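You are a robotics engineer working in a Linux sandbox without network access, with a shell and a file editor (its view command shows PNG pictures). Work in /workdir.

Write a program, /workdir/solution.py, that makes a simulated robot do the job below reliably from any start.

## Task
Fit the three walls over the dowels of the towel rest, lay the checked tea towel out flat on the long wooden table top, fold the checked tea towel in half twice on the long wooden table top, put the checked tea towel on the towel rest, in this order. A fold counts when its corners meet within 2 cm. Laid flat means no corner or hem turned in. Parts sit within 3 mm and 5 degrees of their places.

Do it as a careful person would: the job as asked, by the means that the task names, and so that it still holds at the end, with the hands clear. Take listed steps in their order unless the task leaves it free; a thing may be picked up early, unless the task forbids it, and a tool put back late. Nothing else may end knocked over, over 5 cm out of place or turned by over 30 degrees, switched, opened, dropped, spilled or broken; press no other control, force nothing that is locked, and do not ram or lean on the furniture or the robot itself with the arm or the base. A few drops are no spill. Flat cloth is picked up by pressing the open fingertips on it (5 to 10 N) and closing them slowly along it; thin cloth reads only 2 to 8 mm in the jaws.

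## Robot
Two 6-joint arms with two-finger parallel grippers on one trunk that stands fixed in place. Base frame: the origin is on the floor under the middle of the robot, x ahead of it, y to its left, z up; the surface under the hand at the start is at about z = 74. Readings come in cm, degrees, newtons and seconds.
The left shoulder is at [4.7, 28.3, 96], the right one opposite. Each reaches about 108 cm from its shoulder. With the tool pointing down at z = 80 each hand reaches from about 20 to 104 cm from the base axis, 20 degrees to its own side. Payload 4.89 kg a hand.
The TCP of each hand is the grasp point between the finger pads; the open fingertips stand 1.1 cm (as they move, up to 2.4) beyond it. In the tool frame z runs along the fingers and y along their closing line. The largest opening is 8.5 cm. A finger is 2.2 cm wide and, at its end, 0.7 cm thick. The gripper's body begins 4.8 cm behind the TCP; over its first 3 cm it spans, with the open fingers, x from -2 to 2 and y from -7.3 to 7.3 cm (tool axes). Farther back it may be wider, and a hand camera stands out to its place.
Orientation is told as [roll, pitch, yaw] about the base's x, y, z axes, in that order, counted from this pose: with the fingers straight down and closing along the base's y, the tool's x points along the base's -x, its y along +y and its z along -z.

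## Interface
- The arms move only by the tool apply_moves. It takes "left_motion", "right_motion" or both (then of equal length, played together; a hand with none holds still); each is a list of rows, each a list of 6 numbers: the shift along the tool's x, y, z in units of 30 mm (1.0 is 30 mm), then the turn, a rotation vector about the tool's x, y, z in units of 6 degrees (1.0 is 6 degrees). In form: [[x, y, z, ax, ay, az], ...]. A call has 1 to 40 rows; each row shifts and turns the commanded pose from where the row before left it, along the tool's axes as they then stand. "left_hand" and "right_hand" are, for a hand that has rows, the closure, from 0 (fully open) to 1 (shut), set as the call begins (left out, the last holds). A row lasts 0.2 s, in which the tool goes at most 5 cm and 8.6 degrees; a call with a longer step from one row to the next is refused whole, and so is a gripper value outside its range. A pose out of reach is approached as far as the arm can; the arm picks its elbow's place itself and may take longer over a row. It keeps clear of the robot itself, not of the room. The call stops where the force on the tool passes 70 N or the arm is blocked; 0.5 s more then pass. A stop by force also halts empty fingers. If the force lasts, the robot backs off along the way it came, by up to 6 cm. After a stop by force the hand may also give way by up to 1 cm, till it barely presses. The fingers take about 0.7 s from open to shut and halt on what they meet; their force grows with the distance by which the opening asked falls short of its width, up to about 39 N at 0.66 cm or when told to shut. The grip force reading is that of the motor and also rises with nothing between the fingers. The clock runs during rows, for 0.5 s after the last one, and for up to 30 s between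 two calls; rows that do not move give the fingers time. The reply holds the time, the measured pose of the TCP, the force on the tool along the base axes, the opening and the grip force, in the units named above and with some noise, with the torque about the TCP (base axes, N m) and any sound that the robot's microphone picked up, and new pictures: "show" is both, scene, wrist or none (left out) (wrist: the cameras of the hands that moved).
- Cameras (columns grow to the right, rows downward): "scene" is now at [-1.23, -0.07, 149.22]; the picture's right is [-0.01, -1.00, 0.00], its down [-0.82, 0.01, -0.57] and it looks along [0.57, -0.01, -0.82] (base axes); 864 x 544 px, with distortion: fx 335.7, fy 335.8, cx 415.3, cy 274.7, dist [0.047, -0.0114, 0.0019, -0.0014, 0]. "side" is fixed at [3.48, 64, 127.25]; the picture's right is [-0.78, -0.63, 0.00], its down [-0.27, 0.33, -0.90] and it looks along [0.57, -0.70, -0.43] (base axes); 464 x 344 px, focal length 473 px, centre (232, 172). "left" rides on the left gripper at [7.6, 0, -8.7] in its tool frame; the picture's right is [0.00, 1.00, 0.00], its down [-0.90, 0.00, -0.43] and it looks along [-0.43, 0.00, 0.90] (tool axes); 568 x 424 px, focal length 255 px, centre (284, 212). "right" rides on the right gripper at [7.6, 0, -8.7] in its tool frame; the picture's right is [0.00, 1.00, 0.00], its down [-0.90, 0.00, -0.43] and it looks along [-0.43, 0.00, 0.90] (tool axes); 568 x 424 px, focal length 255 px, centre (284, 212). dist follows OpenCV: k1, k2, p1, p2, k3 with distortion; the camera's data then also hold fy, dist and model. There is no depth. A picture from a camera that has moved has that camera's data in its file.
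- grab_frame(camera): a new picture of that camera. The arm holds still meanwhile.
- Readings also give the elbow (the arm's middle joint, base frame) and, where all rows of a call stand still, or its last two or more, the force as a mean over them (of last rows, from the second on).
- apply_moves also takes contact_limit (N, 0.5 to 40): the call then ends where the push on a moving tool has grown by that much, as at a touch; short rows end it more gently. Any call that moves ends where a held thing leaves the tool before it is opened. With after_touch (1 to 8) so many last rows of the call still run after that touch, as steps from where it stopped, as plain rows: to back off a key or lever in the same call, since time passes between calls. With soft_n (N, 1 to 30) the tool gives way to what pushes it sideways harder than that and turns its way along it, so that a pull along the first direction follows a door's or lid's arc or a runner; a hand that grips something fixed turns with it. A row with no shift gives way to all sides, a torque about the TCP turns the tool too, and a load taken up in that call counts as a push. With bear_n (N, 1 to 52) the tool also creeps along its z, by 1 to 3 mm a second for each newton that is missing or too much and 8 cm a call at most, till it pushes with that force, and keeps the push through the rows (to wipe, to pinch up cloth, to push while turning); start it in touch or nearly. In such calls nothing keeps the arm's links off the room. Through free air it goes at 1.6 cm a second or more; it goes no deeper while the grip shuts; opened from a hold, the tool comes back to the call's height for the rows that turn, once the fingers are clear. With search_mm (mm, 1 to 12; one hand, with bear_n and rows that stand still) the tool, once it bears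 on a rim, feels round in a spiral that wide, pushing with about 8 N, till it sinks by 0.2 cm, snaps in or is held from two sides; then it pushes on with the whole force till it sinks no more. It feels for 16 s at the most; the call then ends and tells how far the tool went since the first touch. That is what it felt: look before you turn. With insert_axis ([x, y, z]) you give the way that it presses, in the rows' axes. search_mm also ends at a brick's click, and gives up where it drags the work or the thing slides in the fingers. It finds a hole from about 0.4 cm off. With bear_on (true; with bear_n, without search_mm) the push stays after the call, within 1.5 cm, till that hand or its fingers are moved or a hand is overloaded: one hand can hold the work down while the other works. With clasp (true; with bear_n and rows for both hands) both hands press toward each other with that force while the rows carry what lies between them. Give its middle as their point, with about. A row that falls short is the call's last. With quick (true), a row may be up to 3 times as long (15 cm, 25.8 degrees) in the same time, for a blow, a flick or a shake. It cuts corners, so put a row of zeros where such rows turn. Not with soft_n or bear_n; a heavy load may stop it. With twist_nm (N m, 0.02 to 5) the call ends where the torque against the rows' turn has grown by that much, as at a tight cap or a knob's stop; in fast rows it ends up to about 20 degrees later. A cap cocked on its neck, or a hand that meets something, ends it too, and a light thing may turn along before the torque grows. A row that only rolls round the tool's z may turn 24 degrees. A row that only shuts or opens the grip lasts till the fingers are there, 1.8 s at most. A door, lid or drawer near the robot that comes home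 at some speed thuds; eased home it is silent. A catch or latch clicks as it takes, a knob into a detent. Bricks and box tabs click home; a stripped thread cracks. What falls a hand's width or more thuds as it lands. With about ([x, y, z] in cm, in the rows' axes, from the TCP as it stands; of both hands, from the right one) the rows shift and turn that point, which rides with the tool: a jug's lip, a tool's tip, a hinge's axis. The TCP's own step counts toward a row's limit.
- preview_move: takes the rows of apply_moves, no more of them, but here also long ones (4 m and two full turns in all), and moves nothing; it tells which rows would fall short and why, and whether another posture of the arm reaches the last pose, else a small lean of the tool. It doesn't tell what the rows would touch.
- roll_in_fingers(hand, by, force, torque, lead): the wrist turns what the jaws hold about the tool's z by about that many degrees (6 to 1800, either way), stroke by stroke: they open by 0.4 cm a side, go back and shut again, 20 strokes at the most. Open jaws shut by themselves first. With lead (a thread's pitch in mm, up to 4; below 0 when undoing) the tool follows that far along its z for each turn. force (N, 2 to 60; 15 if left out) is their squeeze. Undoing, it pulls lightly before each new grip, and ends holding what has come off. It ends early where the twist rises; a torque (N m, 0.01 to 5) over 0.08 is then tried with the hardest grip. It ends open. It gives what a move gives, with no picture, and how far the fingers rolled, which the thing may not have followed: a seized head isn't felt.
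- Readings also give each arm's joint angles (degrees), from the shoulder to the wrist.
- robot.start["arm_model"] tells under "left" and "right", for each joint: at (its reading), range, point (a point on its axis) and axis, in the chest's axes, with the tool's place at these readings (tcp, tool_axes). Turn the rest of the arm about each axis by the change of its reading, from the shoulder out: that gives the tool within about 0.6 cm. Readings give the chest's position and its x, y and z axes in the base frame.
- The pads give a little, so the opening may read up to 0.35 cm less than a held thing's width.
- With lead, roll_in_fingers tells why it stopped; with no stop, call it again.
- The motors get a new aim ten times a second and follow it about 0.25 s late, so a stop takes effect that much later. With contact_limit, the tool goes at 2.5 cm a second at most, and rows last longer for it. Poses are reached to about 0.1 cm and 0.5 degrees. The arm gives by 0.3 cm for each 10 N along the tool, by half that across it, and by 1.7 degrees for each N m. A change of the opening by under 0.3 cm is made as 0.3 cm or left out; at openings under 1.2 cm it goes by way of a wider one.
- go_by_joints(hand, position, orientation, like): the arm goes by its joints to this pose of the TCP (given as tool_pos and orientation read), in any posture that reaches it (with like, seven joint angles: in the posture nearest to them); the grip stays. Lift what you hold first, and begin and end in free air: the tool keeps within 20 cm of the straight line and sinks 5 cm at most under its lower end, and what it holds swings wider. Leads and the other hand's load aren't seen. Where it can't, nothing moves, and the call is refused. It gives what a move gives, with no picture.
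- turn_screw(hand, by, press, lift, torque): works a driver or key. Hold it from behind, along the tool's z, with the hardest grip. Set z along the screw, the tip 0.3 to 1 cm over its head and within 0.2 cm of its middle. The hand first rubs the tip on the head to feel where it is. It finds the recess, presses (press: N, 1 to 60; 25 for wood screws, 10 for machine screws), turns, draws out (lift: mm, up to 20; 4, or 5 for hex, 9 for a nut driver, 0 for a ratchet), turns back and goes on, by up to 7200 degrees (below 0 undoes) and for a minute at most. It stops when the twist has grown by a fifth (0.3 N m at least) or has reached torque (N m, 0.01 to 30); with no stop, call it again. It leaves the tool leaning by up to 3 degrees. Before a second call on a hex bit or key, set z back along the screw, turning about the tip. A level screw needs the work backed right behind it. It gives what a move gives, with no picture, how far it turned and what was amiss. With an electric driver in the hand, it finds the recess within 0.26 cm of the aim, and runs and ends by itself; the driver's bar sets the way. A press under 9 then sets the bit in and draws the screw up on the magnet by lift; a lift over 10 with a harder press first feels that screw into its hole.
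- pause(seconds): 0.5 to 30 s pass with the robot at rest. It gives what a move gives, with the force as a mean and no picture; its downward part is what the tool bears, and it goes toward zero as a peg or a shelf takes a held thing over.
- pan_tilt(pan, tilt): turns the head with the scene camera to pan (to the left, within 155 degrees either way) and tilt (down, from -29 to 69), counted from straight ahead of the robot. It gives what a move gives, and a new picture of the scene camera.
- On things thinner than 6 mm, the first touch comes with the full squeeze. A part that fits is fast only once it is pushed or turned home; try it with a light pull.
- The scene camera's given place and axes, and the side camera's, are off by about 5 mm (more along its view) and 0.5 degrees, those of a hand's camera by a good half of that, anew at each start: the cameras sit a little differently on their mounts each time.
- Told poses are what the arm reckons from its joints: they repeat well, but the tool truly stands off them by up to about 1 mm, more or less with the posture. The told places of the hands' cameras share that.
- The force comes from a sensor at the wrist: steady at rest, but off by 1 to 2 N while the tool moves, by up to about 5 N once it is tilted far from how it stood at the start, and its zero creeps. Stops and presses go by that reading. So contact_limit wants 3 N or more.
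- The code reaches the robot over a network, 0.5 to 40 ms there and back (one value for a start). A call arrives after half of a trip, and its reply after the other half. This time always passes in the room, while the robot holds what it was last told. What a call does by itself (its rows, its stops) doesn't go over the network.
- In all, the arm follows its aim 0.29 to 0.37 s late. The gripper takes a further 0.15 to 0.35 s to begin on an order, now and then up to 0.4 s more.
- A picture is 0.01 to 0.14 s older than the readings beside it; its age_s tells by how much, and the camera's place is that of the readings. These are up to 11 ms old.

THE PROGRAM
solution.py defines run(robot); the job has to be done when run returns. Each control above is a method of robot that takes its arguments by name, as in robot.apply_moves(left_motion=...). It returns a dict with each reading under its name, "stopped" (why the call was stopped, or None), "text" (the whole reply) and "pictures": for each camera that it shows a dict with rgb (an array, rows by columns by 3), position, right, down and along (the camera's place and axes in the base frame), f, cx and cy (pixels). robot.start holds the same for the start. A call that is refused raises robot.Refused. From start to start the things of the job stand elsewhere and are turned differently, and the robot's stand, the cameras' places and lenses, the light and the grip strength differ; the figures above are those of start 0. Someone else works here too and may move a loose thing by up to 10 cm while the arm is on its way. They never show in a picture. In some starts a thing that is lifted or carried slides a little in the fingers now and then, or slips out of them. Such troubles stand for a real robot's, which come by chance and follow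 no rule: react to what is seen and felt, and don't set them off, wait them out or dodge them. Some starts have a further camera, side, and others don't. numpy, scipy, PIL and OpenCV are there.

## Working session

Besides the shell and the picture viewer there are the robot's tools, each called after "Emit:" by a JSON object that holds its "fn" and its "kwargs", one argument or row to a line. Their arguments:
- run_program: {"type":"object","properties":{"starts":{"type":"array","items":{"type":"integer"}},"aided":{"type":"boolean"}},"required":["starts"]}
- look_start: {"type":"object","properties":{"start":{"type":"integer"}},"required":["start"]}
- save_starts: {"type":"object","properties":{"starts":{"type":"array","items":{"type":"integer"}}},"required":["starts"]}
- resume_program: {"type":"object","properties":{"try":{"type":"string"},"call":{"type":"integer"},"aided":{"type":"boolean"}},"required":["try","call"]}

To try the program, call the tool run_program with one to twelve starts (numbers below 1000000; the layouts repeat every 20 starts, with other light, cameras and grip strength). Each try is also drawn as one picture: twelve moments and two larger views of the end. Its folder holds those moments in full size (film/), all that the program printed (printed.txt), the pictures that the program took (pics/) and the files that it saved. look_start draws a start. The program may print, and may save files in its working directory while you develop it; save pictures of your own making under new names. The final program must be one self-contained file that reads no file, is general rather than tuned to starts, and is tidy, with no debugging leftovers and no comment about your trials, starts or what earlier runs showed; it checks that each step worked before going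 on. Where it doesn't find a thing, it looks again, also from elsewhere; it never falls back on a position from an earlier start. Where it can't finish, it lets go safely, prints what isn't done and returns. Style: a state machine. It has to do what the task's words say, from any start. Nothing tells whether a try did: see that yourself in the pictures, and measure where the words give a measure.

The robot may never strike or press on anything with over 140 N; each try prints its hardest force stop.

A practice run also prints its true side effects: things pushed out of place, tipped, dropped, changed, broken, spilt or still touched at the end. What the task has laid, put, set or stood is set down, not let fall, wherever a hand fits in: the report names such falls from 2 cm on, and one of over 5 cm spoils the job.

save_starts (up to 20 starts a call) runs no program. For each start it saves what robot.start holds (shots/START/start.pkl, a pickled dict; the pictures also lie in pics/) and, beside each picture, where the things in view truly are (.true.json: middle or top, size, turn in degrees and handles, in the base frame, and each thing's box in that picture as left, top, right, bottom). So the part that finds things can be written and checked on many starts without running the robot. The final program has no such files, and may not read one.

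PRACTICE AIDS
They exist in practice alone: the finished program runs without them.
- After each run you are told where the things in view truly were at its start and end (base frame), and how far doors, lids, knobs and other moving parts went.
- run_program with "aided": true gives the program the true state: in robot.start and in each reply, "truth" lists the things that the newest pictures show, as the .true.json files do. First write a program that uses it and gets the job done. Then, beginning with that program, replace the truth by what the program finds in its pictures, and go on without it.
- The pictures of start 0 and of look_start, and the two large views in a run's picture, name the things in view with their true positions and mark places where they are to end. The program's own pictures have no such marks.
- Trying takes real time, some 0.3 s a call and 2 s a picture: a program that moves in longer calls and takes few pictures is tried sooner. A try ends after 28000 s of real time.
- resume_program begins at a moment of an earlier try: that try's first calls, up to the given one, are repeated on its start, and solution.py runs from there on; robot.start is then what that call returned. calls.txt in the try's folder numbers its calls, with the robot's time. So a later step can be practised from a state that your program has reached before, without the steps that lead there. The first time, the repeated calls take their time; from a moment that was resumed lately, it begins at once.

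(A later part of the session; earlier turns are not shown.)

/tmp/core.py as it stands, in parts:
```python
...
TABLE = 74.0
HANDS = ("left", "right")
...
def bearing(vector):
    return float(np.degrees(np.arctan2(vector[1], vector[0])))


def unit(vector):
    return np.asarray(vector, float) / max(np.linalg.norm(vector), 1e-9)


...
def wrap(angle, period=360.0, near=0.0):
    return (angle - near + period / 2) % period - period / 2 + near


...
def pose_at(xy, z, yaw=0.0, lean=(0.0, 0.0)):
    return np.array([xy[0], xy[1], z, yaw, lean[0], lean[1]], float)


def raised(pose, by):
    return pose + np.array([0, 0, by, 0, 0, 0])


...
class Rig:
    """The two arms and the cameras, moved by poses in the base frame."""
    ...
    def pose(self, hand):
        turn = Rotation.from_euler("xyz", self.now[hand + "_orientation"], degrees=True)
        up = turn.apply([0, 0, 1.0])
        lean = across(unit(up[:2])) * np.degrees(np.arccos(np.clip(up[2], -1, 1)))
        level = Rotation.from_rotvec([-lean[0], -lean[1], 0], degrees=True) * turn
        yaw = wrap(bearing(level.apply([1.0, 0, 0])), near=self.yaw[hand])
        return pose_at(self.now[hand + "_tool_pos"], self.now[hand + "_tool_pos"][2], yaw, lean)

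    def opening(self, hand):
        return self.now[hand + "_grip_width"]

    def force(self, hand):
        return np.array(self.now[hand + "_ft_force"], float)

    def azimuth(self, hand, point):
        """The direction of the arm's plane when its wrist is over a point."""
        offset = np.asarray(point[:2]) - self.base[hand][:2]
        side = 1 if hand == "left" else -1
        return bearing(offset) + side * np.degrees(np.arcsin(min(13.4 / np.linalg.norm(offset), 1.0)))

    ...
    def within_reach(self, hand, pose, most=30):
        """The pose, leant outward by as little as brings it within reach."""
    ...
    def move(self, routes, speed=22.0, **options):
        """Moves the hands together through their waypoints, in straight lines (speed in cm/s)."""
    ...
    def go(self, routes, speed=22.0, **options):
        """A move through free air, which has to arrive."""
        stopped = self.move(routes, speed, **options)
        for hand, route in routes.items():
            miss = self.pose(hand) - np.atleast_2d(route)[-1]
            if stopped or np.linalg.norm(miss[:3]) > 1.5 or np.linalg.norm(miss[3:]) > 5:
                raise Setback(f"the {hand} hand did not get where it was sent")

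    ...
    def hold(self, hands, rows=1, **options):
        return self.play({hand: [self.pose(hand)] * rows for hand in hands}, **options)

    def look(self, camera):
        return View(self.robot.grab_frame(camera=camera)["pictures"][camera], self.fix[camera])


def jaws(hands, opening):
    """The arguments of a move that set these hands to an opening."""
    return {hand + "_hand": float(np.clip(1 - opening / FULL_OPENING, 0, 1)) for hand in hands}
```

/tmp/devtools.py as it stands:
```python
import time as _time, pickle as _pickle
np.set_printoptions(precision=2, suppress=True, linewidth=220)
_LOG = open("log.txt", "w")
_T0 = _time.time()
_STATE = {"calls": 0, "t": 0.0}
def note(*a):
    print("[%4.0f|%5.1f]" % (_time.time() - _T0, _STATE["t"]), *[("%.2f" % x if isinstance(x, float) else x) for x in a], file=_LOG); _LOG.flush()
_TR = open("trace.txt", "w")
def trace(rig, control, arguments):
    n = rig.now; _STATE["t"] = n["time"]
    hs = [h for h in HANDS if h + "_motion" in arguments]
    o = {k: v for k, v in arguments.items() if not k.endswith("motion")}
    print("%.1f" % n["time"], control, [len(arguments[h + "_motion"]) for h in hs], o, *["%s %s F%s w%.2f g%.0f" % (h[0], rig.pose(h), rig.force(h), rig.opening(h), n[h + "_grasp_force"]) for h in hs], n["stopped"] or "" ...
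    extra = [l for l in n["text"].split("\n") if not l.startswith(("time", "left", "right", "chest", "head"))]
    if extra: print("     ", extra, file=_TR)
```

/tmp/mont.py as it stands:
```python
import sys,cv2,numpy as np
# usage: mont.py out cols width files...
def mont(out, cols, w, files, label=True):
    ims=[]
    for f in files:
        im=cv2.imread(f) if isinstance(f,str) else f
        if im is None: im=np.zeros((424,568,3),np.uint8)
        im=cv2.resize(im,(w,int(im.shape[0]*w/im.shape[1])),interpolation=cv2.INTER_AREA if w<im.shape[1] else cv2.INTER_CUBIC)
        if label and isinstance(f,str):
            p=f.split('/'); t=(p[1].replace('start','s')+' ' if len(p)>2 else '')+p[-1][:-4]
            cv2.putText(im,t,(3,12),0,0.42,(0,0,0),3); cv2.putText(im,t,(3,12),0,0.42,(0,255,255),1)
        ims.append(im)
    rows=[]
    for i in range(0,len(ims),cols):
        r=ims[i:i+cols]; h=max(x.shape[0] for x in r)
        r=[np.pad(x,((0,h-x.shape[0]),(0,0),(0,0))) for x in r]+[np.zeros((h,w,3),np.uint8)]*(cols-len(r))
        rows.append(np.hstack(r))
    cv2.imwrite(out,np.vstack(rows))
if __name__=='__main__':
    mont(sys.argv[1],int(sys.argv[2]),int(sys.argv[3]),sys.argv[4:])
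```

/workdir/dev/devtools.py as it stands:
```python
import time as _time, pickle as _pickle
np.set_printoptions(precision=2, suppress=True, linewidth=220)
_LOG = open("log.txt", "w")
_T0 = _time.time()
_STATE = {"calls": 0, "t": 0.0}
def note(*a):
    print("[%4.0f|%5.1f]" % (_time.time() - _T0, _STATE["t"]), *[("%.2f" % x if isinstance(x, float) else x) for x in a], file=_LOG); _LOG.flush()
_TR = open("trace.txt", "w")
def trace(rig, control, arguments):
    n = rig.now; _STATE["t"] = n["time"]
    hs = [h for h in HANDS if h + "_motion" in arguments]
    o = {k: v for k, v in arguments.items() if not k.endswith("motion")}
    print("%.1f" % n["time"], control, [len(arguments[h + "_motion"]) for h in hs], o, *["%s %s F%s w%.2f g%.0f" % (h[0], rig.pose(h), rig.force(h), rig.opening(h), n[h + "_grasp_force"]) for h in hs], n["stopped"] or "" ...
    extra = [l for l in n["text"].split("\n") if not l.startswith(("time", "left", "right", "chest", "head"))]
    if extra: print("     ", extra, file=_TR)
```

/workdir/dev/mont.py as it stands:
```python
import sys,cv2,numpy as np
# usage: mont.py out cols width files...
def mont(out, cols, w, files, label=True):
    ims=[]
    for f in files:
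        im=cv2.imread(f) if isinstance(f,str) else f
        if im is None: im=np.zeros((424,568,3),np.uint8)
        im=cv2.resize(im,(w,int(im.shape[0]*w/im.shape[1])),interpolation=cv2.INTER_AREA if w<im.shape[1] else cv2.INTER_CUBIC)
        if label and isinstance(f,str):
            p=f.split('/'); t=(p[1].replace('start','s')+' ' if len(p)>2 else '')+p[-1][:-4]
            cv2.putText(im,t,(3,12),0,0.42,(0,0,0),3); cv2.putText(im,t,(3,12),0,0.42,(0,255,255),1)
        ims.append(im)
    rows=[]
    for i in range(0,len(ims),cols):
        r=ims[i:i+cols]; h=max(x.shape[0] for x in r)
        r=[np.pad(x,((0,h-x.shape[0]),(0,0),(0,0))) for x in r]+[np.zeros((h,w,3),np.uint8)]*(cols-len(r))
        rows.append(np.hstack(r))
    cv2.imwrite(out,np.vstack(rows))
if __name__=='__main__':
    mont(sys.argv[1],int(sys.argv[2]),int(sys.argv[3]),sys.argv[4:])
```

```bash
cd /workdir && cat dev/lib0.py; cat dev/e3.py; cat runs/005_start23/trace.txt | head -60; python3 -c "
import json;print(json.dumps(json.load(open('shots/0/pics/000_scene.true.json')))[:5000])" || ls shots/0 shots/0/pics
```

```text
import numpy as np, cv2, time, pickle
from scipy.spatial.transform import Rotation as Rot
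R0 = np.diag([-1., 1., -1.])
def rot(roll=0, pitch=0, yaw=0):
    return Rot.from_euler('xyz', [roll, pitch, yaw], degrees=True).as_matrix() @ R0
class Bot:
    def __init__(s, robot):
        s.r = robot; s.last = robot.start
    def pose(s, h):
        return np.array(s.last[h + '_tool_pos'], float), rot(*s.last[h + '_orientation'])
    def move(s, left=None, right=None, step=4.0, n=None, **kw):
        tg = {h: t for h, t in (('left', left), ('right', right)) if t is not None}
        N = n or 1
        for h, (p, R) in tg.items():
            p0, Ra = s.pose(h)
            R = Ra if R is None else R
            N = max(N, int(np.ceil(np.linalg.norm(np.array(p) - p0) / step)), int(np.ceil(np.degrees(Rot.from_matrix(Ra.T @ R).magnitude()) / 8)))
        for h, (p, R) in tg.items():
            p0, Ra = s.pose(h)
            R = Ra if R is None else R
            rv = Rot.from_matrix(Ra.T @ R).as_rotvec() / N
            d = (np.array(p) - p0) / N
            rows = []
            for i in range(N):
                rows.append(list(Ra.T @ d / 3) + list(np.degrees(rv) / 6))
                Ra = Ra @ Rot.from_rotvec(rv).as_matrix()
            kw[h + '_motion'] = [[float(x) for x in r] for r in rows]
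        t=time.time()
        s.last = s.r.apply_moves(**kw)
        s.dt=time.time()-t
        return s.last
    def still(s, h, n=3, **kw):
        kw[h + '_motion'] = [[0.] * 6] * n
        s.last = s.r.apply_moves(**kw)
        return s.last
    def say(s, tag, h):
        L = s.last
        print(tag, 't', L['time'], L[h + '_tool_pos'], L[h + '_orientation'], 'F', L[h + '_ft_force'], 'w', L[h + '_grip_width'], L[h + '_grasp_force'], L['stopped'])
def thing(rep, name):
    return [t for t in rep['truth'] if t['name'] == name]
LOG = open('log.txt', 'w')
T0 = time.time()
def log(*a):
    print('[%.0f]' % (time.time() - T0), *a, file=LOG); LOG.flush()
def say(b, tag, h):
    L = b.last
    tw = [t for t in L.get('truth', []) if t['name'] == 'checked tea towel']
    log(tag, 't', L['time'], L[h + '_tool_pos'], L[h + '_orientation'], 'F', L[h + '_ft_force'], 'w', L[h + '_grip_width'], L[h + '_grasp_force'], L['stopped'], (tw[0]['own_corners'], tw[0]['lies_open']) if tw and L.get('pictures') else '')
def camat(p, yaw):
    R = rot(0, 25.5, yaw)
    return (np.array(p) - R @ np.array([7.6, 0, -8.7]), R)
def run(robot):
    b = Bot(robot)
    log('start', time.time())
    tr = robot.start['truth']
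    rest = [t for t in tr if t['name'] == 'towel rest'][0]; c = rest['centre']
    walls = [t for t in tr if 'wall' in t['name']]
    views = []
    def go(tag, pose, **kw):
        r = b.move(right=pose, **kw); say(b, tag, 'right')
        p = robot.grab_frame(camera='right')['pictures']['right']
        views.append((tag, {k: v for k, v in r.items() if k != 'pictures'}, p))
    b.move(left=((50, 45, 110), rot()))
    go('survey', camat((70, -24, 132), 0))
    go('mid', camat((c[0] + 5, c[1], 120), 0))
    go('rest0', camat((c[0] + 8, c[1], 108), 0))
    go('rest90', camat((c[0] - 5, c[1] + 12, 112), 90))
    go('rest-90', camat((c[0] - 5, c[1] - 12, 112), -90))
    for w in walls:
        yaw = (w['yaw'] + 180) % 180 - 180
        go('hover', ((w['centre'][0], w['centre'][1], 90), rot(0, 0, yaw)))
    pickle.dump((tr, views), open('views.pkl', 'wb'))
2.3 apply_moves [8, 8] {} l [ 39.97  44.95 110.06  -0.    -0.3   -0.1 ] F[-0.6 -0.3  0.4] w8.51 g0 r [ 41.94 -54.92 109.95   0.     0.1   -0.2 ] F[0.3 0.7 0.4] w8.51 g0  
5.6 apply_moves [11] {} r [ 53.49 -26.73  99.92   0.    -0.1    0.3 ] F[0.5 0.2 1. ] w8.51 g0  
7.7 apply_moves [5] {} r [ 55.61 -25.7  110.04   0.    -0.     0.  ] F[-0.7  0.4  0.3] w8.51 g0  
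9.8 apply_moves [7] {} r [ 55.68 -25.63  90.96   0.    -0.     0.  ] F[0.1 0.  0.5] w8.51 g0  
13.3 apply_moves [14] {} r [ 57.1  -30.03  94.01  90.     0.2    0.1 ] F[0.6 0.9 0. ] w8.51 g0  
15.1 apply_moves [5] {} r [ 56.98 -30.   106.06  89.9   -0.4   -0.2 ] F[ 0.5 -0.1  0.3] w8.51 g0  
20.8 apply_moves [25] {} r [ 57.08 -21.28 103.95 -90.    -0.     0.  ] F[ 0.1 -0.5  0.9] w8.51 g0  
22.4 apply_moves [5] {} r [ 57.08 -21.16  93.   -90.    -0.     0.1 ] F[0.  0.4 0.3] w8.51 g0  
26.5 apply_moves [16] {} r [ 37.93 -26.07 103.99   0.     0.3   -0.1 ] F[0.6 0.2 1. ] w8.51 g0  
30.5 apply_moves [15] {'right_hand': 0.0} r [ 42.91 -16.66  91.08 -85.2   -0.03   0.4 ] F[ 0.3 -0.2 -0.1] w8.51 g0  
32.7 apply_moves [3] {'right_hand': 0.6705882352941177} r [ 42.99 -16.8   81.34 -85.2   -0.07  -0.31] F[ 0.  -0.3  0.2] w2.76 g0  
33.5 apply_moves [1] {} r [ 42.99 -16.8   81.33 -85.2   -0.07  -0.31] F[-0.1 -0.3  0.6] w2.76 g0  
34.4 apply_moves [1] {} r [ 42.95 -16.8   81.45 -85.2   -0.02   0.2 ] F[0.3 0.3 0.6] w2.76 g0  
35.2 apply_moves [1] {} r [ 42.96 -16.8   81.46 -85.2   -0.12   0.19] F[0.3 0.5 0.4] w2.76 g0  
36.0 apply_moves [1] {} r [ 42.97 -16.82  81.37 -85.7    0.43  -0.37] F[0.  0.3 1.1] w2.76 g0  
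38.0 apply_moves [1] {'contact_limit': 8} r [ 42.91 -16.83  77.84 -85.2   -0.12   0.29] F[0.4 0.1 1.4] w2.76 g0  
38.9 apply_moves [1] {} r [ 42.91 -16.74  77.95 -85.2   -0.08  -0.21] F[ 0.3 -0.3  0.6] w2.76 g0  
39.7 apply_moves [1] {} r [ 43.03 -16.82  77.88 -85.2   -0.02   0.2 ] F[-0.1 -0.3  0.6] w2.76 g0  
40.5 apply_moves [1] {} r [ 42.9  -16.84  77.86 -85.2   -0.12   0.29] F[-0.1 -0.1  1.1] w2.76 g0  
41.4 apply_moves [1] {} r [ 42.97 -16.72  77.98 -85.7   -0.08  -0.21] F[ 0.2 -0.7 -0.2] w2.76 g0  
42.6 apply_moves [1] {'right_hand': 1.0} r [ 42.97 -16.72  77.97 -85.7    0.41  -0.17] F[-0.9 -0.4  1.1] w1.61 g31  
43.9 apply_moves [3] {} r [ 42.88 -16.83  84.52 -85.2    0.01  -0.1 ] F[ 0.5  0.6 -2. ] w1.61 g31  
46.5 apply_moves [10] {} r [ 62.83 -22.88  93.53 -94.8   -0.11  -0.09] F[-0.3 -0.1 -0.9] w1.61 g31  
48.0 apply_moves [4] {} r [ 68.64 -23.56  84.42 -95.8    0.01   0.1 ] F[-0.4  0.5  0.5] w1.61 g32  
49.5 apply_moves [4] {} r [ 71.85 -23.85  81.53 -95.8    0.08  -0.21] F[ 0.1 -0.2  0. ] w1.61 g31  
50.4 apply_moves [1] {} r [ 71.72 -23.85  81.49 -95.8    0.08  -0.21] F[ 0.2 -0.4 -0.1] w1.61 g31  
51.2 apply_moves [1] {} r [ 71.75 -23.75  81.39 -96.3   -0.28   0.23] F[ 0.6  0.5 -0.8] w1.61 g31  
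52.0 apply_moves [1] {} r [ 71.86 -23.87  81.52 -95.8   -0.18   0.22] F[ 0.8  0.4 -0.2] w1.61 g31  
52.9 apply_moves [1] {} r [ 71.76 -23.79  81.51 -95.8    0.38  -0.24] F[-0.3 -0.2 -1.1] w1.61 g31  
55.1 apply_moves [6] {'contact_limit': 8} r [ 71.83 -23.85  79.14 -96.     0.12   0.19] F[ 0.9 -0.3  1.1] w1.61 g30 stopped in row 6 (right hand): the force on the tool changed by as much as was asked; the commanded pose now lies on the row's line, as far along as the tool got 
      ["stopped in row 6 (right hand): the force on the tool changed by as much as was asked; the commanded pose now lies on the row's line, as far along as the tool got"]
57.0 apply_moves [6] {'bear_n': 20} r [ 71.82 -23.85  79.13 -96.1    0.1   -0.01] F[-0.7 -1.4 17.6] w1.61 g31  
59.0 apply_moves [1] {'right_hand': 0.6470588235294117} r [ 71.82 -23.85  79.13 -96.     0.1   -0.01] F[0.8 0.3 0.6] w3.04 g0  
60.5 apply_moves [4] {} r [ 71.75 -23.84  86.21 -96.     0.1   -0.01] F[-0.1 -0.1  0.1] w3.04 g0  
64.5 apply_moves [17] {'right_hand': 0.0} r [ 57.   -25.85  98.08  -0.1   -0.2    0.3 ] F[0.3 0.5 0.4] w8.49 g0  
66.2 apply_moves [5] {'right_hand': 0.0} r [ 61.86 -26.02 104.01  -0.2   -0.2   -0.1 ] F[-0.4 -0.1  0.1] w8.49 g0  
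68.5 apply_moves [8] {} r [ 38.06 -26.07 103.94   0.3   -0.1   -0.1 ] F[0.9 0.7 0.2] w8.49 g0  
72.7 apply_moves [16] {'right_hand': 0.0} r [ 38.72 -23.36  91.03 -89.5    0.1    0.1 ] F[-0.2  0.5  0. ] w8.49 g0  
74.9 apply_moves [3] {'right_hand': 0.6705882352941177} r [ 38.7  -23.52  81.42 -89.     0.1   -0.1 ] F[-0.7  0.   0.6] w2.81 g0  
75.7 apply_moves [1] {} r [ 38.7  -23.52  81.42 -89.     0.1   -0.1 ] F[-1.   0.1  0.8] w2.81 g0  
76.5 apply_moves [1] {} r [ 38.68 -23.53  81.33 -89.5    0.1   -0.1 ] F[-0.5  0.3  1.4] w2.81 g0  
77.4 apply_moves [1] {} r [ 38.7  -23.52  81.43 -89.    -0.51   0.49] F[ 0.1 -0.2  1. ] w2.81 g0  
78.2 apply_moves [1] {} r [ 38.7  -23.53  81.44 -89.5    0.    -0.1 ] F[-0.4  0.   0.6] w2.81 g0  
80.3 apply_moves [1] {'contact_limit': 8} r [ 38.58 -23.55  77.89 -89.     0.5    0.01] F[ 0.2 -0.4  0.8] w2.81 g0  
81.1 apply_moves [1] {} r [ 38.7  -23.57  77.87 -89.    -0.     0.  ] F[-0.1  0.6  0.9] w2.81 g0  
81.9 apply_moves [1] {} r [ 38.7  -23.57  77.87 -89.5   -0.     0.  ] F[-0.1  0.3  1. ] w2.81 g0  
82.8 apply_moves [1] {} r [ 38.71 -23.45  77.89 -89.4   -0.     0.  ] F[0.3 0.1 0.9] w2.81 g0  
83.6 apply_moves [1] {} r [ 38.59 -23.56  77.98 -89.    -0.     0.  ] F[ 0.  -0.3  0.9] w2.81 g0  
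85.0 apply_moves [1] {'right_hand': 1.0} r [ 38.6  -23.55  77.99 -89.    -0.     0.1 ] F[0.5 0.3 1. ] w1.61 g31  
86.3 apply_moves [3] {} r [ 38.6  -23.55  84.49 -89.    -0.49  -0.31] F[ 0.1 -0.1 -1. ] w1.61 g31  
89.7 apply_moves [14] {} r [ 60.09 -20.17  93.51  -5.5    0.31   0.07] F[-0.4 -0.7 -0.2] w1.61 g31  
91.2 apply_moves [4] {} r [ 60.65 -14.24  84.49  -5.     0.08  -0.21] F[-0.1 -0.1 -0.7] w1.61 g31  
92.8 apply_moves [4] {} r [ 61.02 -11.24  81.4   -5.7   -0.09   0.11] F[0.5 0.  0.6] w1.61 g31  
93.7 apply_moves [1] {} r [ 61.1  -11.14  81.48  -5.7   -0.1    0.01] F[-0.7 -0.2 -0.5] w1.61 g31  
94.5 apply_moves [1] {} r [ 61.11 -11.25  81.57  -5.7   -0.1    0.01] F[ 0.4 -0.1 -0.5] w1.61 g31  
95.3 apply_moves [1] {} r [ 61.13 -11.13  81.44  -5.7   -0.1    0.01] F[ 0.1  0.3 -0.3] w1.61 g31  
96.2 apply_moves [1] {} r [ 61.01 -11.23  81.55  -5.2    0.41   0.06] F[ 0.1  0.4 -0.9] w1.61 g31  
98.2 apply_moves [6] {'contact_limit': 8} r [ 61.08 -11.22  79.16  -5.7   -0.09   0.11] F[ 0.6 -0.7  0.7] w1.61 g30 stopped in row 6 (right hand): the force on the tool changed by as much as was asked; the commanded pose now lies on the row's line, as far along as the tool got 
      ["stopped in row 6 (right hand): the force on the tool changed by as much as was asked; the commanded pose now lies on the row's line, as far along as the tool got"]
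100.0 apply_moves [6] {'bear_n': 20} r [ 61.09 -11.22  79.15  -5.7   -0.1    0.01] F[-4.7 -2.6 19.7] w1.61 g31  
{"time_s": 0.0, "things": [{"name": "towel rest", "centre": [59.5, -20.5, 75.5], "size": [31.4, 24.0, 3.0], "yaw": -85.0, "tilt": 0, "foot_top_z": [74.0, 77.0], "box": [426, 215, 552, 292]}, {"name": "long wall", "centre": [42.9, -20.7, 75.8], "size": [31.2, 1.6, 3.6], "yaw": -92.0, "tilt": 0, "foot_top_z": [74.0, 77.6], "box": [432, 292, 559, 308]}, {"name": "short wall", "centre": [38.6, -25.6, 75.8], "size": [22.0, 1.6, 3.6], "yaw": -88.0, "tilt": 0, "foot_top_z": [74.0, 77.6], "box": [470, 308, 564, 323]}, {"name": "short wall", "centre": [32.8, -13.7, 75.8], "size": [22.0, 1.6, 3.6], "yaw": -99.0, "tilt": 0, "foot_top_z": [74.0, 77.6], "box": [423, 323, 519, 350]}, {"name": "checked tea towel", "centre": [58.2, 27.0, 76.5], "corners": [[50.2, 30.6, 74.1], [56.3, 17.3, 74.3], [70.5, 26.6, 74.1], [61.0, 36.7, 74.9]], "top_z": 81.4, "own_corners": [[62.2, 36.5, 76.3], [50.5, 26.9, 75.8], [50.6, 21.5, 77.7], [67.2, 25.4, 74.1]], "lies_open": 0.21, "box": [281, 219, 350, 279]}, {"name": "long wooden table top", "top": [64.0, 10.0, 74.0], "size": [286.0, 68.0], "yaw": 90.0}, {"name": "towel rest", "top": [58.6, -20.6, 75.2], "size": [27.6, 21.8], "yaw": -85.0}, {"name": "sponge box", "centre": [64.0, -55.5, 75.8], "size": [8.8, 5.5, 3.6], "yaw": -90.0, "tilt": 0, "foot_top_z": [74.0, 77.6], "box": [584, 227, 627, 250]}, {"name": "descaler box", "centre": [54.5, -48.0, 75.4], "size": [7.0, 4.4, 2.8], "yaw": 0.0, "tilt": 0, "foot_top_z": [74.0, 76.8], "box": [574, 252, 602, 278]}, {"name": "scourer box", "centre": [51.5, -56.5, 75.9], "size": [5.6, 5.4, 3.8], "yaw": 0.0, "tilt": 0, "foot_top_z": [74.0, 77.8], "box": [607, 260, 642, 286]}, {"name": "towel rest leaflet",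 "centre": [86.9, -10.6, 87.3], "size": [42.0, 19.3, 26.5], "yaw": -89.0, "tilt": 0, "foot_top_z": [74.0, 100.5], "box": [375, 99, 528, 209]}, {"name": "glove box", "centre": [41.0, -48.0, 75.3], "size": [10.5, 5.0, 2.6], "yaw": 0.0, "tilt": 0, "foot_top_z": [74.0, 76.6], "box": [585, 288, 624, 330]}, {"name": "dish soap box", "centre": [39.0, -56.5, 75.5], "size": [7.8, 5.2, 3.0], "yaw": 0.0, "tilt": 0, "foot_top_z": [74.0, 77.0], "box": [622, 299, 647, 326]}, {"name": "brown carton left top flap", "centre": [57.0, -73.0, 74.9], "handles": [[60.5, -73.0, 74.9]], "moves": "turns", "axis": [0.0, 1.0, -0.03], "pivot": [52.7, -73.0, 74.9], "now": 0.0, "shut_open": [90.0, 0.0], "box": [639, 247, 679, 273]}]}
```

View /workdir/start0/pics/000_scene.png

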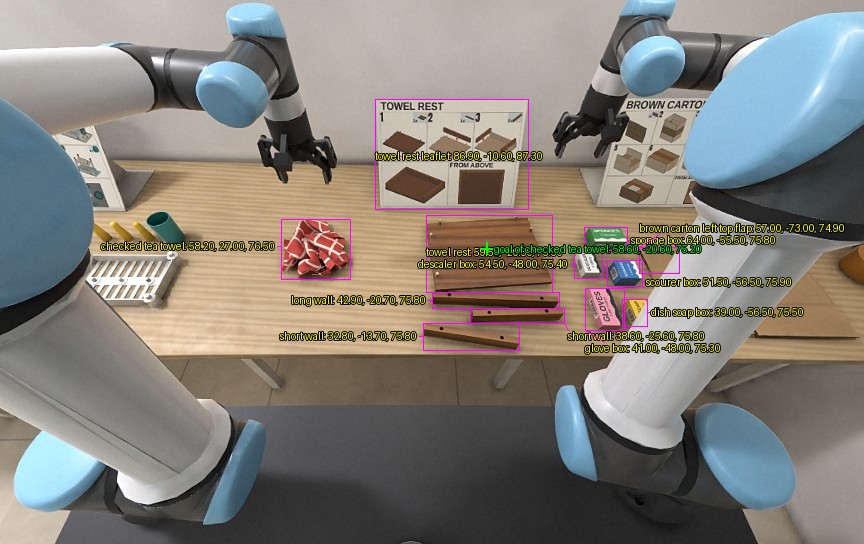

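```bash
cd /workdir && python3 - <<'E'
import json,glob,numpy as np
for s in range(20):
    T={}
    for f in glob.glob(f'shots/{s}/pics/*.true.json'):
        for t in json.load(open(f))['things']:
            k=t['name']+('_top' if 'top' in t else '')
            T.setdefault(k,t)
    tb=T['long wooden table top_top']['top']; r=T['towel rest']; tw=T['checked tea towel']; lf=T.get('towel rest leaflet')
    left=[(k,t['centre'][:2],t.get('size',[0,0,0]),t.get('yaw')) for k,t in T.items() if 'centre' in t and t['centre'][1]>tw['centre'][1]+5 and t['centre'][1]<85]
    print(s,'edge',tb[0]-34,'ty',tb[1],'rest',r['centre'][:2],r['yaw'],'leaf',lf['centre'][:2],'towel',tw['centre'][:2], [(k[:9],c) for k,c,sz,y in sorted(left,key=lambda a:a[1][1])][:3])
E
cat dev/e2.py
```

```text
0 edge 30.0 ty 10.0 rest [59.5, -20.5] -85.0 leaf [86.9, -10.6] towel [58.2, 27.0] []
1 edge 20.0 ty 5.0 rest [50.6, -16.2] -89.0 leaf [76.7, -14.4] towel [49.0, 15.9] []
2 edge 25.0 ty 0.0 rest [56.3, -27.2] -90.0 leaf [81.9, -19.2] towel [45.4, 15.3] []
3 edge 30.0 ty 5.0 rest [60.5, -26.1] -96.0 leaf [86.4, -16.8] towel [56.3, 18.1] []
4 edge 30.0 ty 5.0 rest [60.0, -18.6] -95.0 leaf [86.1, -18.6] towel [53.1, 12.1] [('cutlery c', [63.5, 62.5])]
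5 edge 30.0 ty 5.0 rest [59.7, -26.4] -95.0 leaf [86.3, -12.0] towel [61.5, 21.9] []
6 edge 35.0 ty -10.0 rest [63.9, -26.7] 89.0 leaf [88.5, -17.5] towel [67.5, 4.6] []
7 edge 35.0 ty 5.0 rest [64.4, -20.6] -94.0 leaf [91.1, -15.2] towel [67.9, 22.3] []
8 edge 35.0 ty -5.0 rest [64.6, -29.1] -96.0 leaf [89.7, -16.8] towel [58.9, 5.0] []
9 edge 30.0 ty 5.0 rest [61.6, -28.4] -86.0 leaf [86.6, -19.4] towel [58.9, 22.0] []
def run(robot):
    b = Bot(robot)
    log('start', time.time())
    tw = thing(robot.start, 'checked tea towel')[0]
    tab = thing(robot.start, 'long wooden table top')[0]['top']
    c = np.array(tw['centre']); k = np.array(tw['own_corners'][0])
    b.move(left=((c[0] + 8, c[1], 92), rot(0, 25.5, 0)), right=((45, -45, 110), rot()), show='wrist'); say(b, 'look', 'left')
    d = (c - k)[:2]; d /= np.linalg.norm(d)
    g = k[:2] + 1.0 * d
    yaw = np.degrees(np.arctan2(d[1], d[0])); yaw = (yaw + 90) % 180 - 90
    b.move(left=((g[0], g[1], 84), rot(0, 0, yaw)), left_hand=0.55); say(b, 'over', 'left')
    b.move(left=((g[0], g[1], 76.6), rot(0, 0, yaw)), step=2.5, show='wrist'); say(b, 'down', 'left')
    b.still('left', 1, left_hand=1.0); say(b, 'shut', 'left')
    b.move(left=((tab[0] - 5, tab[1] + 12, 135), rot(0, 0, 0)), step=4, show='both'); say(b, 'up', 'left')
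    b.still('left', 5, show='both'); say(b, 'still', 'left')
    robot.grab_frame(camera='side')
    b.move(left=((tab[0] - 20, tab[1] + 3, 127), rot(0, 0, 0)), step=3); say(b, 'a', 'left')
    b.move(left=((tab[0] + 15, tab[1] + 40, 78), rot(0, 0, 0)), step=3, show='both'); say(b, 'laid', 'left')
    b.still('left', 1, left_hand=0.5); say(b, 'open', 'left')
    b.move(left=((tab[0] + 15, tab[1] + 40, 90), rot(0, 0, 0)), step=4); say(b, 'a', 'left')
    b.move(left=((tab[0] + 10, tab[1] + 22, 112), rot(0, 25.5, 0)), left_hand=0.0, show='both'); say(b, 'look', 'left')
    b.move(left=((tab[0] + 14, tab[1] + 22, 112), rot(0, 25.5, 0)), show='both'); say(b, 'look', 'left')
    b.still('left', 10); say(b, 'still', 'left')Traceback (most recent call last):
  File "<stdin>", line 10, in <module>
TypeError: 'NoneType' object is not subscriptable
```

```bash
cd /workdir && python3 - <<'E'
import json,glob,numpy as np
for s in range(10,20):
    T={}
    for f in glob.glob(f'shots/{s}/pics/*.true.json'):
        for t in json.load(open(f))['things']:
            k=t['name']+('_top' if 'top' in t else '')
            T.setdefault(k,t)
    tb=T['long wooden table top_top']['top']; r=T['towel rest']; tw=T['checked tea towel']; lf=T.get('towel rest leaflet',{'centre':[0,0]})
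    left=[(k,t['centre'][:2],t.get('size',[0,0,0]),t.get('yaw')) for k,t in T.items() if 'centre' in t and t['centre'][1]>tw['centre'][1]+5 and t['centre'][1]<85]
    print(s,'edge',tb[0]-34,'ty',tb[1],'rest',r['centre'][:2],r['yaw'],'leaf',lf['centre'][:2],'towel',tw['centre'][:2], [(k[:9],c) for k,c,sz,y in sorted(left,key=lambda a:a[1][1])][:3])
E
python3 dev/mont.py v/a.png 3 600 shots/{1,4,6,10,13,16}/pics/000_scene.png
```

```text
10 edge 50.0 ty 5.0 rest [80.9, -15.0] 84.0 leaf [0, 0] towel [73.9, 22.5] []
11 edge 30.0 ty 5.0 rest [60.6, -20.4] -84.0 leaf [86.1, -22.9] towel [59.7, 24.7] []
12 edge 25.0 ty 0.0 rest [55.6, -27.5] -88.0 leaf [80.9, -18.1] towel [47.1, 10.7] []
13 edge 40.0 ty 5.0 rest [70.6, -21.3] -91.0 leaf [0, 0] towel [70.8, 25.4] []
14 edge 30.0 ty 5.0 rest [61.4, -23.0] 99.0 leaf [86.9, -15.0] towel [59.6, 14.5] []
15 edge 30.0 ty 5.0 rest [60.4, -16.4] -89.0 leaf [85.7, -13.6] towel [58.2, 15.7] []
16 edge 20.0 ty -5.0 rest [49.7, -23.6] 85.0 leaf [76.2, -30.2] towel [53.7, 13.5] []
17 edge 30.0 ty 5.0 rest [61.2, -32.3] -85.0 leaf [86.3, -21.3] towel [56.9, 17.1] []
18 edge 35.0 ty 10.0 rest [65.9, -14.5] -97.0 leaf [91.6, -11.1] towel [60.2, 29.7] [('cutlery c', [68.5, 67.5])]
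19 edge 30.0 ty 5.0 rest [59.2, -17.7] 91.0 leaf [85.5, -20.7] towel [53.3, 22.9] []
```

View /workdir/v/a.png

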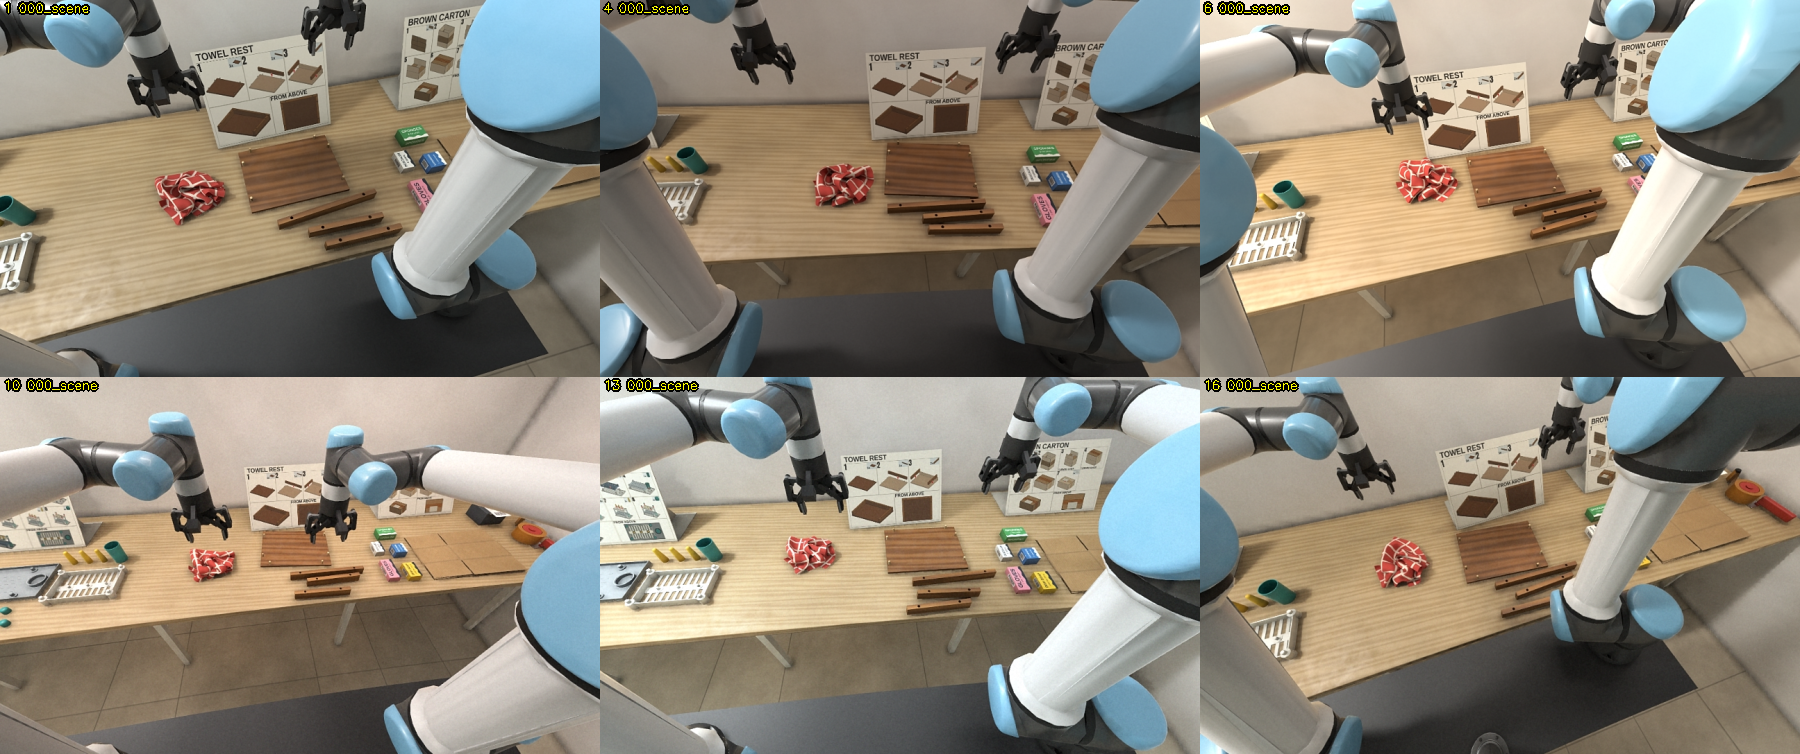

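```bash
cd /workdir && cat >> dev/devtools.py <<'E'
def truth_of(rig, name="checked tea towel", camera="scene", key=None):
    r = rig.robot.grab_frame(camera=camera)
    t = [t for t in r.get("truth", []) if t["name"] == name and (key is None or key in t)]
    return t[0] if t else None
def corners_of(rig, tag, camera="scene"):
    t = truth_of(rig, camera=camera)
    if t is None and camera == "scene":
        t = truth_of(rig, camera="left")
    if t is None:
        note(tag, "no truth"); return None
    note(tag, t["own_corners"], t["lies_open"], t.get("top_z"))
    return np.array(t["own_corners"])
E
cat > dev/c1.py <<'E'
def pinch(rig, hand, point, yaw, opening=4.0, z0=TABLE + 3.6, press=7):
    here = rig.pose(hand)
    yaw = wrap(yaw, 180, rig.azimuth(hand, point))
    over = rig.within_reach(hand, pose_at(point, TABLE + 12, yaw))
    lvl = max(here[2], over[2])
    rig.go({hand: [raised(here, lvl - here[2]), raised(over, lvl - over[2]), over]}, **jaws([hand], opening))
    rig.look(hand)
    rig.move({hand: raised(over, z0 - over[2])}, speed=12)
    rig.hold([hand], 4, bear_n=press)
    rig.hold([hand], 4, bear_n=press, **jaws([hand], 0))
    rig.move({hand: raised(rig.pose(hand), 4)}, speed=10)
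    note("pinched", hand, rig.opening(hand), rig.now[hand + "_grasp_force"])

def run(robot):
    rig = Rig(robot)
    T = robot.start["truth"]
    top = [t for t in T if t["name"] == "long wooden table top"][0]["top"]
    rest = [t for t in T if t["name"] == "towel rest" and "centre" in t][0]["centre"]
    tw = [t for t in T if t["name"] == "checked tea towel"][0]
    edge = top[0] - 34
    ym = (rest[1] + 17 + top[1] + 52) / 2
    xm = max(edge + 18, 45)
    note("edge", edge, "ym", ym, "xm", xm)
    rig.go({"left": pose_at((45, 45), 112), "right": pose_at((45, -30), 112)})
    c = np.array(tw["centre"][:2])
    k = max(np.array(tw["corners"])[:, :2], key=lambda p: np.linalg.norm(p - c))
    k = max(np.array(tw["own_corners"])[:, :2], key=lambda p: np.linalg.norm(p - c))
    d = unit(c - k)
    pinch(rig, "left", k + 1.0 * d, bearing(d) + 90)
    # hang and drag to the left, the tail lies at the right
    rig.go({"left": [raised(rig.pose("left"), 30), pose_at((xm, ym - 18), 132, rig.pose("left")[3])]})
    rig.hold(["left"], 5)
    K = corners_of(rig, "hang")
    h = 132 - K[:, 2].min()
    rig.go({"left": [pose_at((xm, ym - 18), TABLE + h + 1, rig.pose("left")[3]), pose_at((xm, ym + 22), TABLE + h - 25, rig.pose("left")[3])]}, speed=15)
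    K = corners_of(rig, "drag")
    a = int(np.argmin(K[:, 1] + 2 * K[:, 2]))
    pinch(rig, "right", K[a, :2] + [0, 1.5], 0)
    rig.hold(["left"], **jaws(["left"], 6))
    rig.go({"left": pose_at((40, 55), 118), "right": pose_at((xm, ym - 5), 120, rig.pose("right")[3])})
    rig.go({"right": rig.within_reach("right", pose_at((xm - 5, ym + 5), 132, rig.pose("right")[3]))})
    rig.hold(["right"], 5)
    K = corners_of(rig, "hang A%d" % a)
    rig.go({"right": [pose_at((xm - 5, ym - 30), TABLE + 28, rig.pose("right")[3])]}, speed=15)
    K = corners_of(rig, "drag")
    cc = (a + 2) % 4
    pinch(rig, "left", K[cc, :2] + 1.5 * unit(rig.pose("right")[:2] - K[cc, :2]), 0)
    yl, yr = rig.pose("left")[3], rig.pose("right")[3]
    x0 = max(edge + 2, 35)
    rig.go({"left": [pose_at((xm, ym + 15), 108, yl), pose_at((x0, ym + 22), 108, 0)], "right": [pose_at((xm, ym - 22), 108, yr), pose_at((x0, ym - 22), 108, 0)]}, speed=15)
    for half in (23, 24, 24.5, 25):
        rig.go({"left": pose_at((x0, ym + half), 108, 0), "right": pose_at((x0, ym - half), 108, 0)}, speed=6)
        note("stretch", half, rig.force("left"), rig.force("right"), rig.opening("left"), rig.opening("right"))
        if rig.force("right")[1] - rig.force("left")[1] > 5: break
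    K = corners_of(rig, "diag")
    half -= 0.7
    rig.go({"left": [pose_at((x0, ym + half), 100, 0), pose_at((x0 + 32, ym + half), 78, 0)], "right": [pose_at((x0, ym - half), 100, 0), pose_at((x0 + 32, ym - half), 78, 0)]}, speed=15)
    K = corners_of(rig, "diag laid")
    rig.hold(["left"], **jaws(["left"], 4))
    rig.go({"left": raised(rig.pose("left"), 15)})
    K = corners_of(rig, "left off")
    b = max(((a + 1) % 4, (a + 3) % 4), key=lambda i: np.linalg.norm(K[i] - K[a]))
    d = unit(unit(K[a] - K[b]) + unit(K[cc] - K[b]))[:2]
    pinch(rig, "left", K[b, :2] + 1.8 * d, bearing(d) + 90)
    yl = rig.pose("left")[3]
    rig.go({"left": [pose_at((x0 + 10, ym + 15), 100, yl), pose_at((x0, ym + 19), 112, 0)], "right": [pose_at((x0 + 15, ym - 22), 100, 0), pose_at((x0, ym - 19), 112, 0)]}, speed=15)
    for half in (20, 20.5, 21, 21.5, 22):
        rig.go({"left": pose_at((x0, ym + half), 112, 0), "right": pose_at((x0, ym - half), 112, 0)}, speed=6)
        note("stretch", half, rig.force("left"), rig.force("right"), rig.opening("left"), rig.opening("right"))
        if rig.force("right")[1] - rig.force("left")[1] > 5: break
    K = corners_of(rig, "edge")
    half -= 0.3
    rig.go({"left": [pose_at((x0, ym + half), 104, 0), pose_at((x0 + 34, ym + half), 77.2, 0)], "right": [pose_at((x0, ym - half), 104, 0), pose_at((x0 + 34, ym - half), 77.2, 0)]}, speed=15)
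    K = corners_of(rig, "laid")
    rig.hold(HANDS, **jaws(HANDS, 4))
    rig.go({h: raised(rig.pose(h), 15) for h in HANDS})
    rig.look("left"); rig.look("right")
    rig.go({"left": pose_at((40, 55), 118), "right": pose_at((45, -30), 112)})
    K = corners_of(rig, "flat")
E
cat dev/core.py dev/devtools.py dev/c1.py > solution.py
```

```text
(no output)
```

Emit:
{"fn": "run_program", "kwargs": {
  "starts": [0,2,3],
  "aided": true
}}

```text
start 0: the program crashed; ended at 41 s after 21 calls; force stops 0; side effects: none; picture: runs/006_start0/film.png
truly, at the start (base frame, cm): towel rest middle [59.5, -20.5, 75.5], turned -85.0 degrees; long wall middle [42.9, -20.7, 75.8], turned -92.0 degrees; short wall middle [38.6, -25.6, 75.8], turned -88.0 degrees; short wall middle [32.8, -13.7, 75.8], turned -99.0 degrees; checked tea towel middle [58.2, 27.0, 76.5], its own corners [[62.2, 36.5, 76.3], [50.5, 26.9, 75.8], [50.6, 21.5, 77.7], [67.2, 25.4, 74.1]], 21% lying open; long wooden table top top [64.0, 10.0, 74.0], turned 90.0 degrees; towel rest top [58.6, -20.6, 75.2], turned -85.0 degrees; sponge box middle [64.0, -55.5, 75.8], turned -90.0 degrees; descaler box middle [54.5, -48.0, 75.4], turned 0.0 degrees; scourer box middle [51.5, -56.5, 75.9], turned 0.0 degrees; towel rest leaflet middle [86.9, -10.6, 87.3], turned -89.0 degrees; glove box middle [41.0, -48.0, 75.3], turned 0.0 degrees; dish soap box middle [39.0, -56.5, 75.5], turned 0.0 degrees; brown carton left top flap middle [57.0, -73.0, 74.9], turned to 0.0 degrees (shut 90.0, open 0.0)
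truly, at the end (base frame, cm): towel rest middle [59.5, -20.5, 75.5], turned -85.0 degrees; long wall middle [42.9, -20.7, 75.8], turned -92.0 degrees; short wall middle [38.6, -25.6, 75.8], turned -88.0 degrees; short wall middle [32.8, -13.7, 75.8], turned -99.0 degrees; checked tea towel middle [44.9, 31.1, 76.3], its own corners [[48.2, 38.7, 75.6], [43.1, 22.8, 74.1], [59.2, 24.5, 74.1], [47.0, 25.5, 74.1]], 19% lying open; long wooden table top top [64.0, 10.0, 74.0], turned 90.0 degrees; towel rest top [58.6, -20.6, 75.2], turned -85.0 degrees
truly, parts that move: brown carton left top flap turns from 90 (shut) to 0 (open) degrees: 0 at the start, 0 to 0 on the way, 0 at the end
Traceback (most recent call last):
  File "solution.py", line 342, in run
    rig.go({"right": rig.within_reach("right", pose_at((xm - 5, ym + 5), 132, rig.pose("right")[3]))})
    ~~~~~~^^^^^^^^^^^^^^^^^^^^^^^^^^^^^^^^^^^^^^^^^^^^^^^^^^^^^^^^^^^^^^^^^^^^^^^^^^^^^^^^^^^^^^^^^^^^
  File "solution.py", line 255, in go
    raise Setback(f"the {hand} hand did not get where it was sent")
<run_path>.Setback: the right hand did not get where it was sent

start 2: the program ran to its end; ended at 103 s after 63 calls; force stops 0; side effects: none; picture: runs/006_start2/film.png
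truly, at the start (base frame, cm): towel rest middle [56.3, -27.2, 75.5], turned -90.0 degrees; long wall middle [39.1, -19.4, 75.8], turned -85.0 degrees; short wall middle [33.1, -24.7, 75.8], turned -95.0 degrees; short wall middle [28.0, -31.1, 75.8], turned -94.0 degrees; checked tea towel middle [45.4, 15.3, 76.2], its own corners [[41.1, 25.2, 75.4], [42.3, 8.3, 74.1], [43.6, 5.3, 74.4], [50.9, 24.5, 74.1]], 27% lying open; long wooden table top top [59.0, 0.0, 74.0], turned 90.0 degrees; towel rest top [55.4, -27.2, 75.2], turned -90.0 degrees; descaler box middle [49.5, -58.0, 75.4], turned 0.0 degrees; sponge box middle [59.0, -65.5, 75.8], turned -90.0 degrees; scourer box middle [46.5, -66.5, 75.9], turned 0.0 degrees; glove box middle [36.0, -58.0, 75.3], turned 0.0 degrees; towel rest leaflet middle [81.9, -19.2, 87.3], turned -88.0 degrees
truly, at the end (base frame, cm): towel rest middle [56.3, -27.2, 75.5], turned -90.0 degrees; long wall middle [39.1, -19.4, 75.8], turned -85.0 degrees; short wall middle [33.1, -24.7, 75.8], turned -95.0 degrees; short wall middle [28.0, -31.1, 75.8], turned -94.0 degrees; checked tea towel middle [52.8, 40.5, 75.2], its own corners [[69.1, 43.6, 74.2], [41.7, 37.9, 74.1], [46.7, 40.3, 74.1], [49.7, 49.1, 74.2]], 32% lying open; long wooden table top top [59.0, 0.0, 74.0], turned 90.0 degrees; towel rest top [55.4, -27.2, 75.2], turned -90.0 degrees; glass tier middle [44.0, 64.8, 76.1], turned -90.0 degrees; cutlery cup middle [58.5, 57.5, 78.3], turned -90.0 degrees

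start 3: the program ran to its end; ended at 100 s after 63 calls; force stops 0; side effects: dr cup was pushed out of place; dr upper was pushed out of place; dr peg2 was pushed out of place; picture: runs/006_start3/film.png
truly, at the start (base frame, cm): towel rest middle [60.5, -26.1, 75.5], turned -96.0 degrees; long wall middle [43.3, -20.0, 75.8], turned -86.0 degrees; short wall middle [38.8, -23.5, 75.8], turned -90.0 degrees; short wall middle [35.3, -10.6, 75.8], turned -90.0 degrees; checked tea towel middle [56.3, 18.1, 76.2], its own corners [[55.3, 29.5, 75.6], [46.8, 13.1, 74.3], [51.5, 11.2, 78.1], [66.6, 22.8, 74.1]], 26% lying open; long wooden table top top [64.0, 5.0, 74.0], turned 90.0 degrees; towel rest top [59.6, -26.0, 75.2], turned -96.0 degrees; towel rest leaflet middle [86.4, -16.8, 87.3], turned -93.0 degrees; descaler box middle [54.5, -53.0, 75.4], turned 0.0 degrees; glove box middle [41.0, -53.0, 75.3], turned 0.0 degrees; sponge box middle [64.0, -60.5, 75.8], turned -90.0 degrees; scourer box middle [51.5, -61.5, 75.9], turned 0.0 degrees
truly, at the end (base frame, cm): towel rest middle [60.5, -26.1, 75.5], turned -96.0 degrees; long wall middle [43.3, -20.0, 75.8], turned -86.0 degrees; short wall middle [38.8, -23.5, 75.8], turned -90.0 degrees; short wall middle [35.3, -10.6, 75.8], turned -90.0 degrees; checked tea towel middle [47.8, 42.4, 75.4], its own corners [[49.9, 51.2, 75.5], [27.8, 39.9, 70.1], [49.0, 42.3, 74.2], [72.0, 46.0, 76.2]], 38% lying open; long wooden table top top [64.0, 5.0, 74.0], turned 90.0 degrees; towel rest top [59.6, -26.0, 75.2], turned -96.0 degrees; glove box middle [41.0, -53.0, 75.3], turned 0.0 degrees; descaler box middle [54.5, -53.0, 75.4], turned 0.0 degrees
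```

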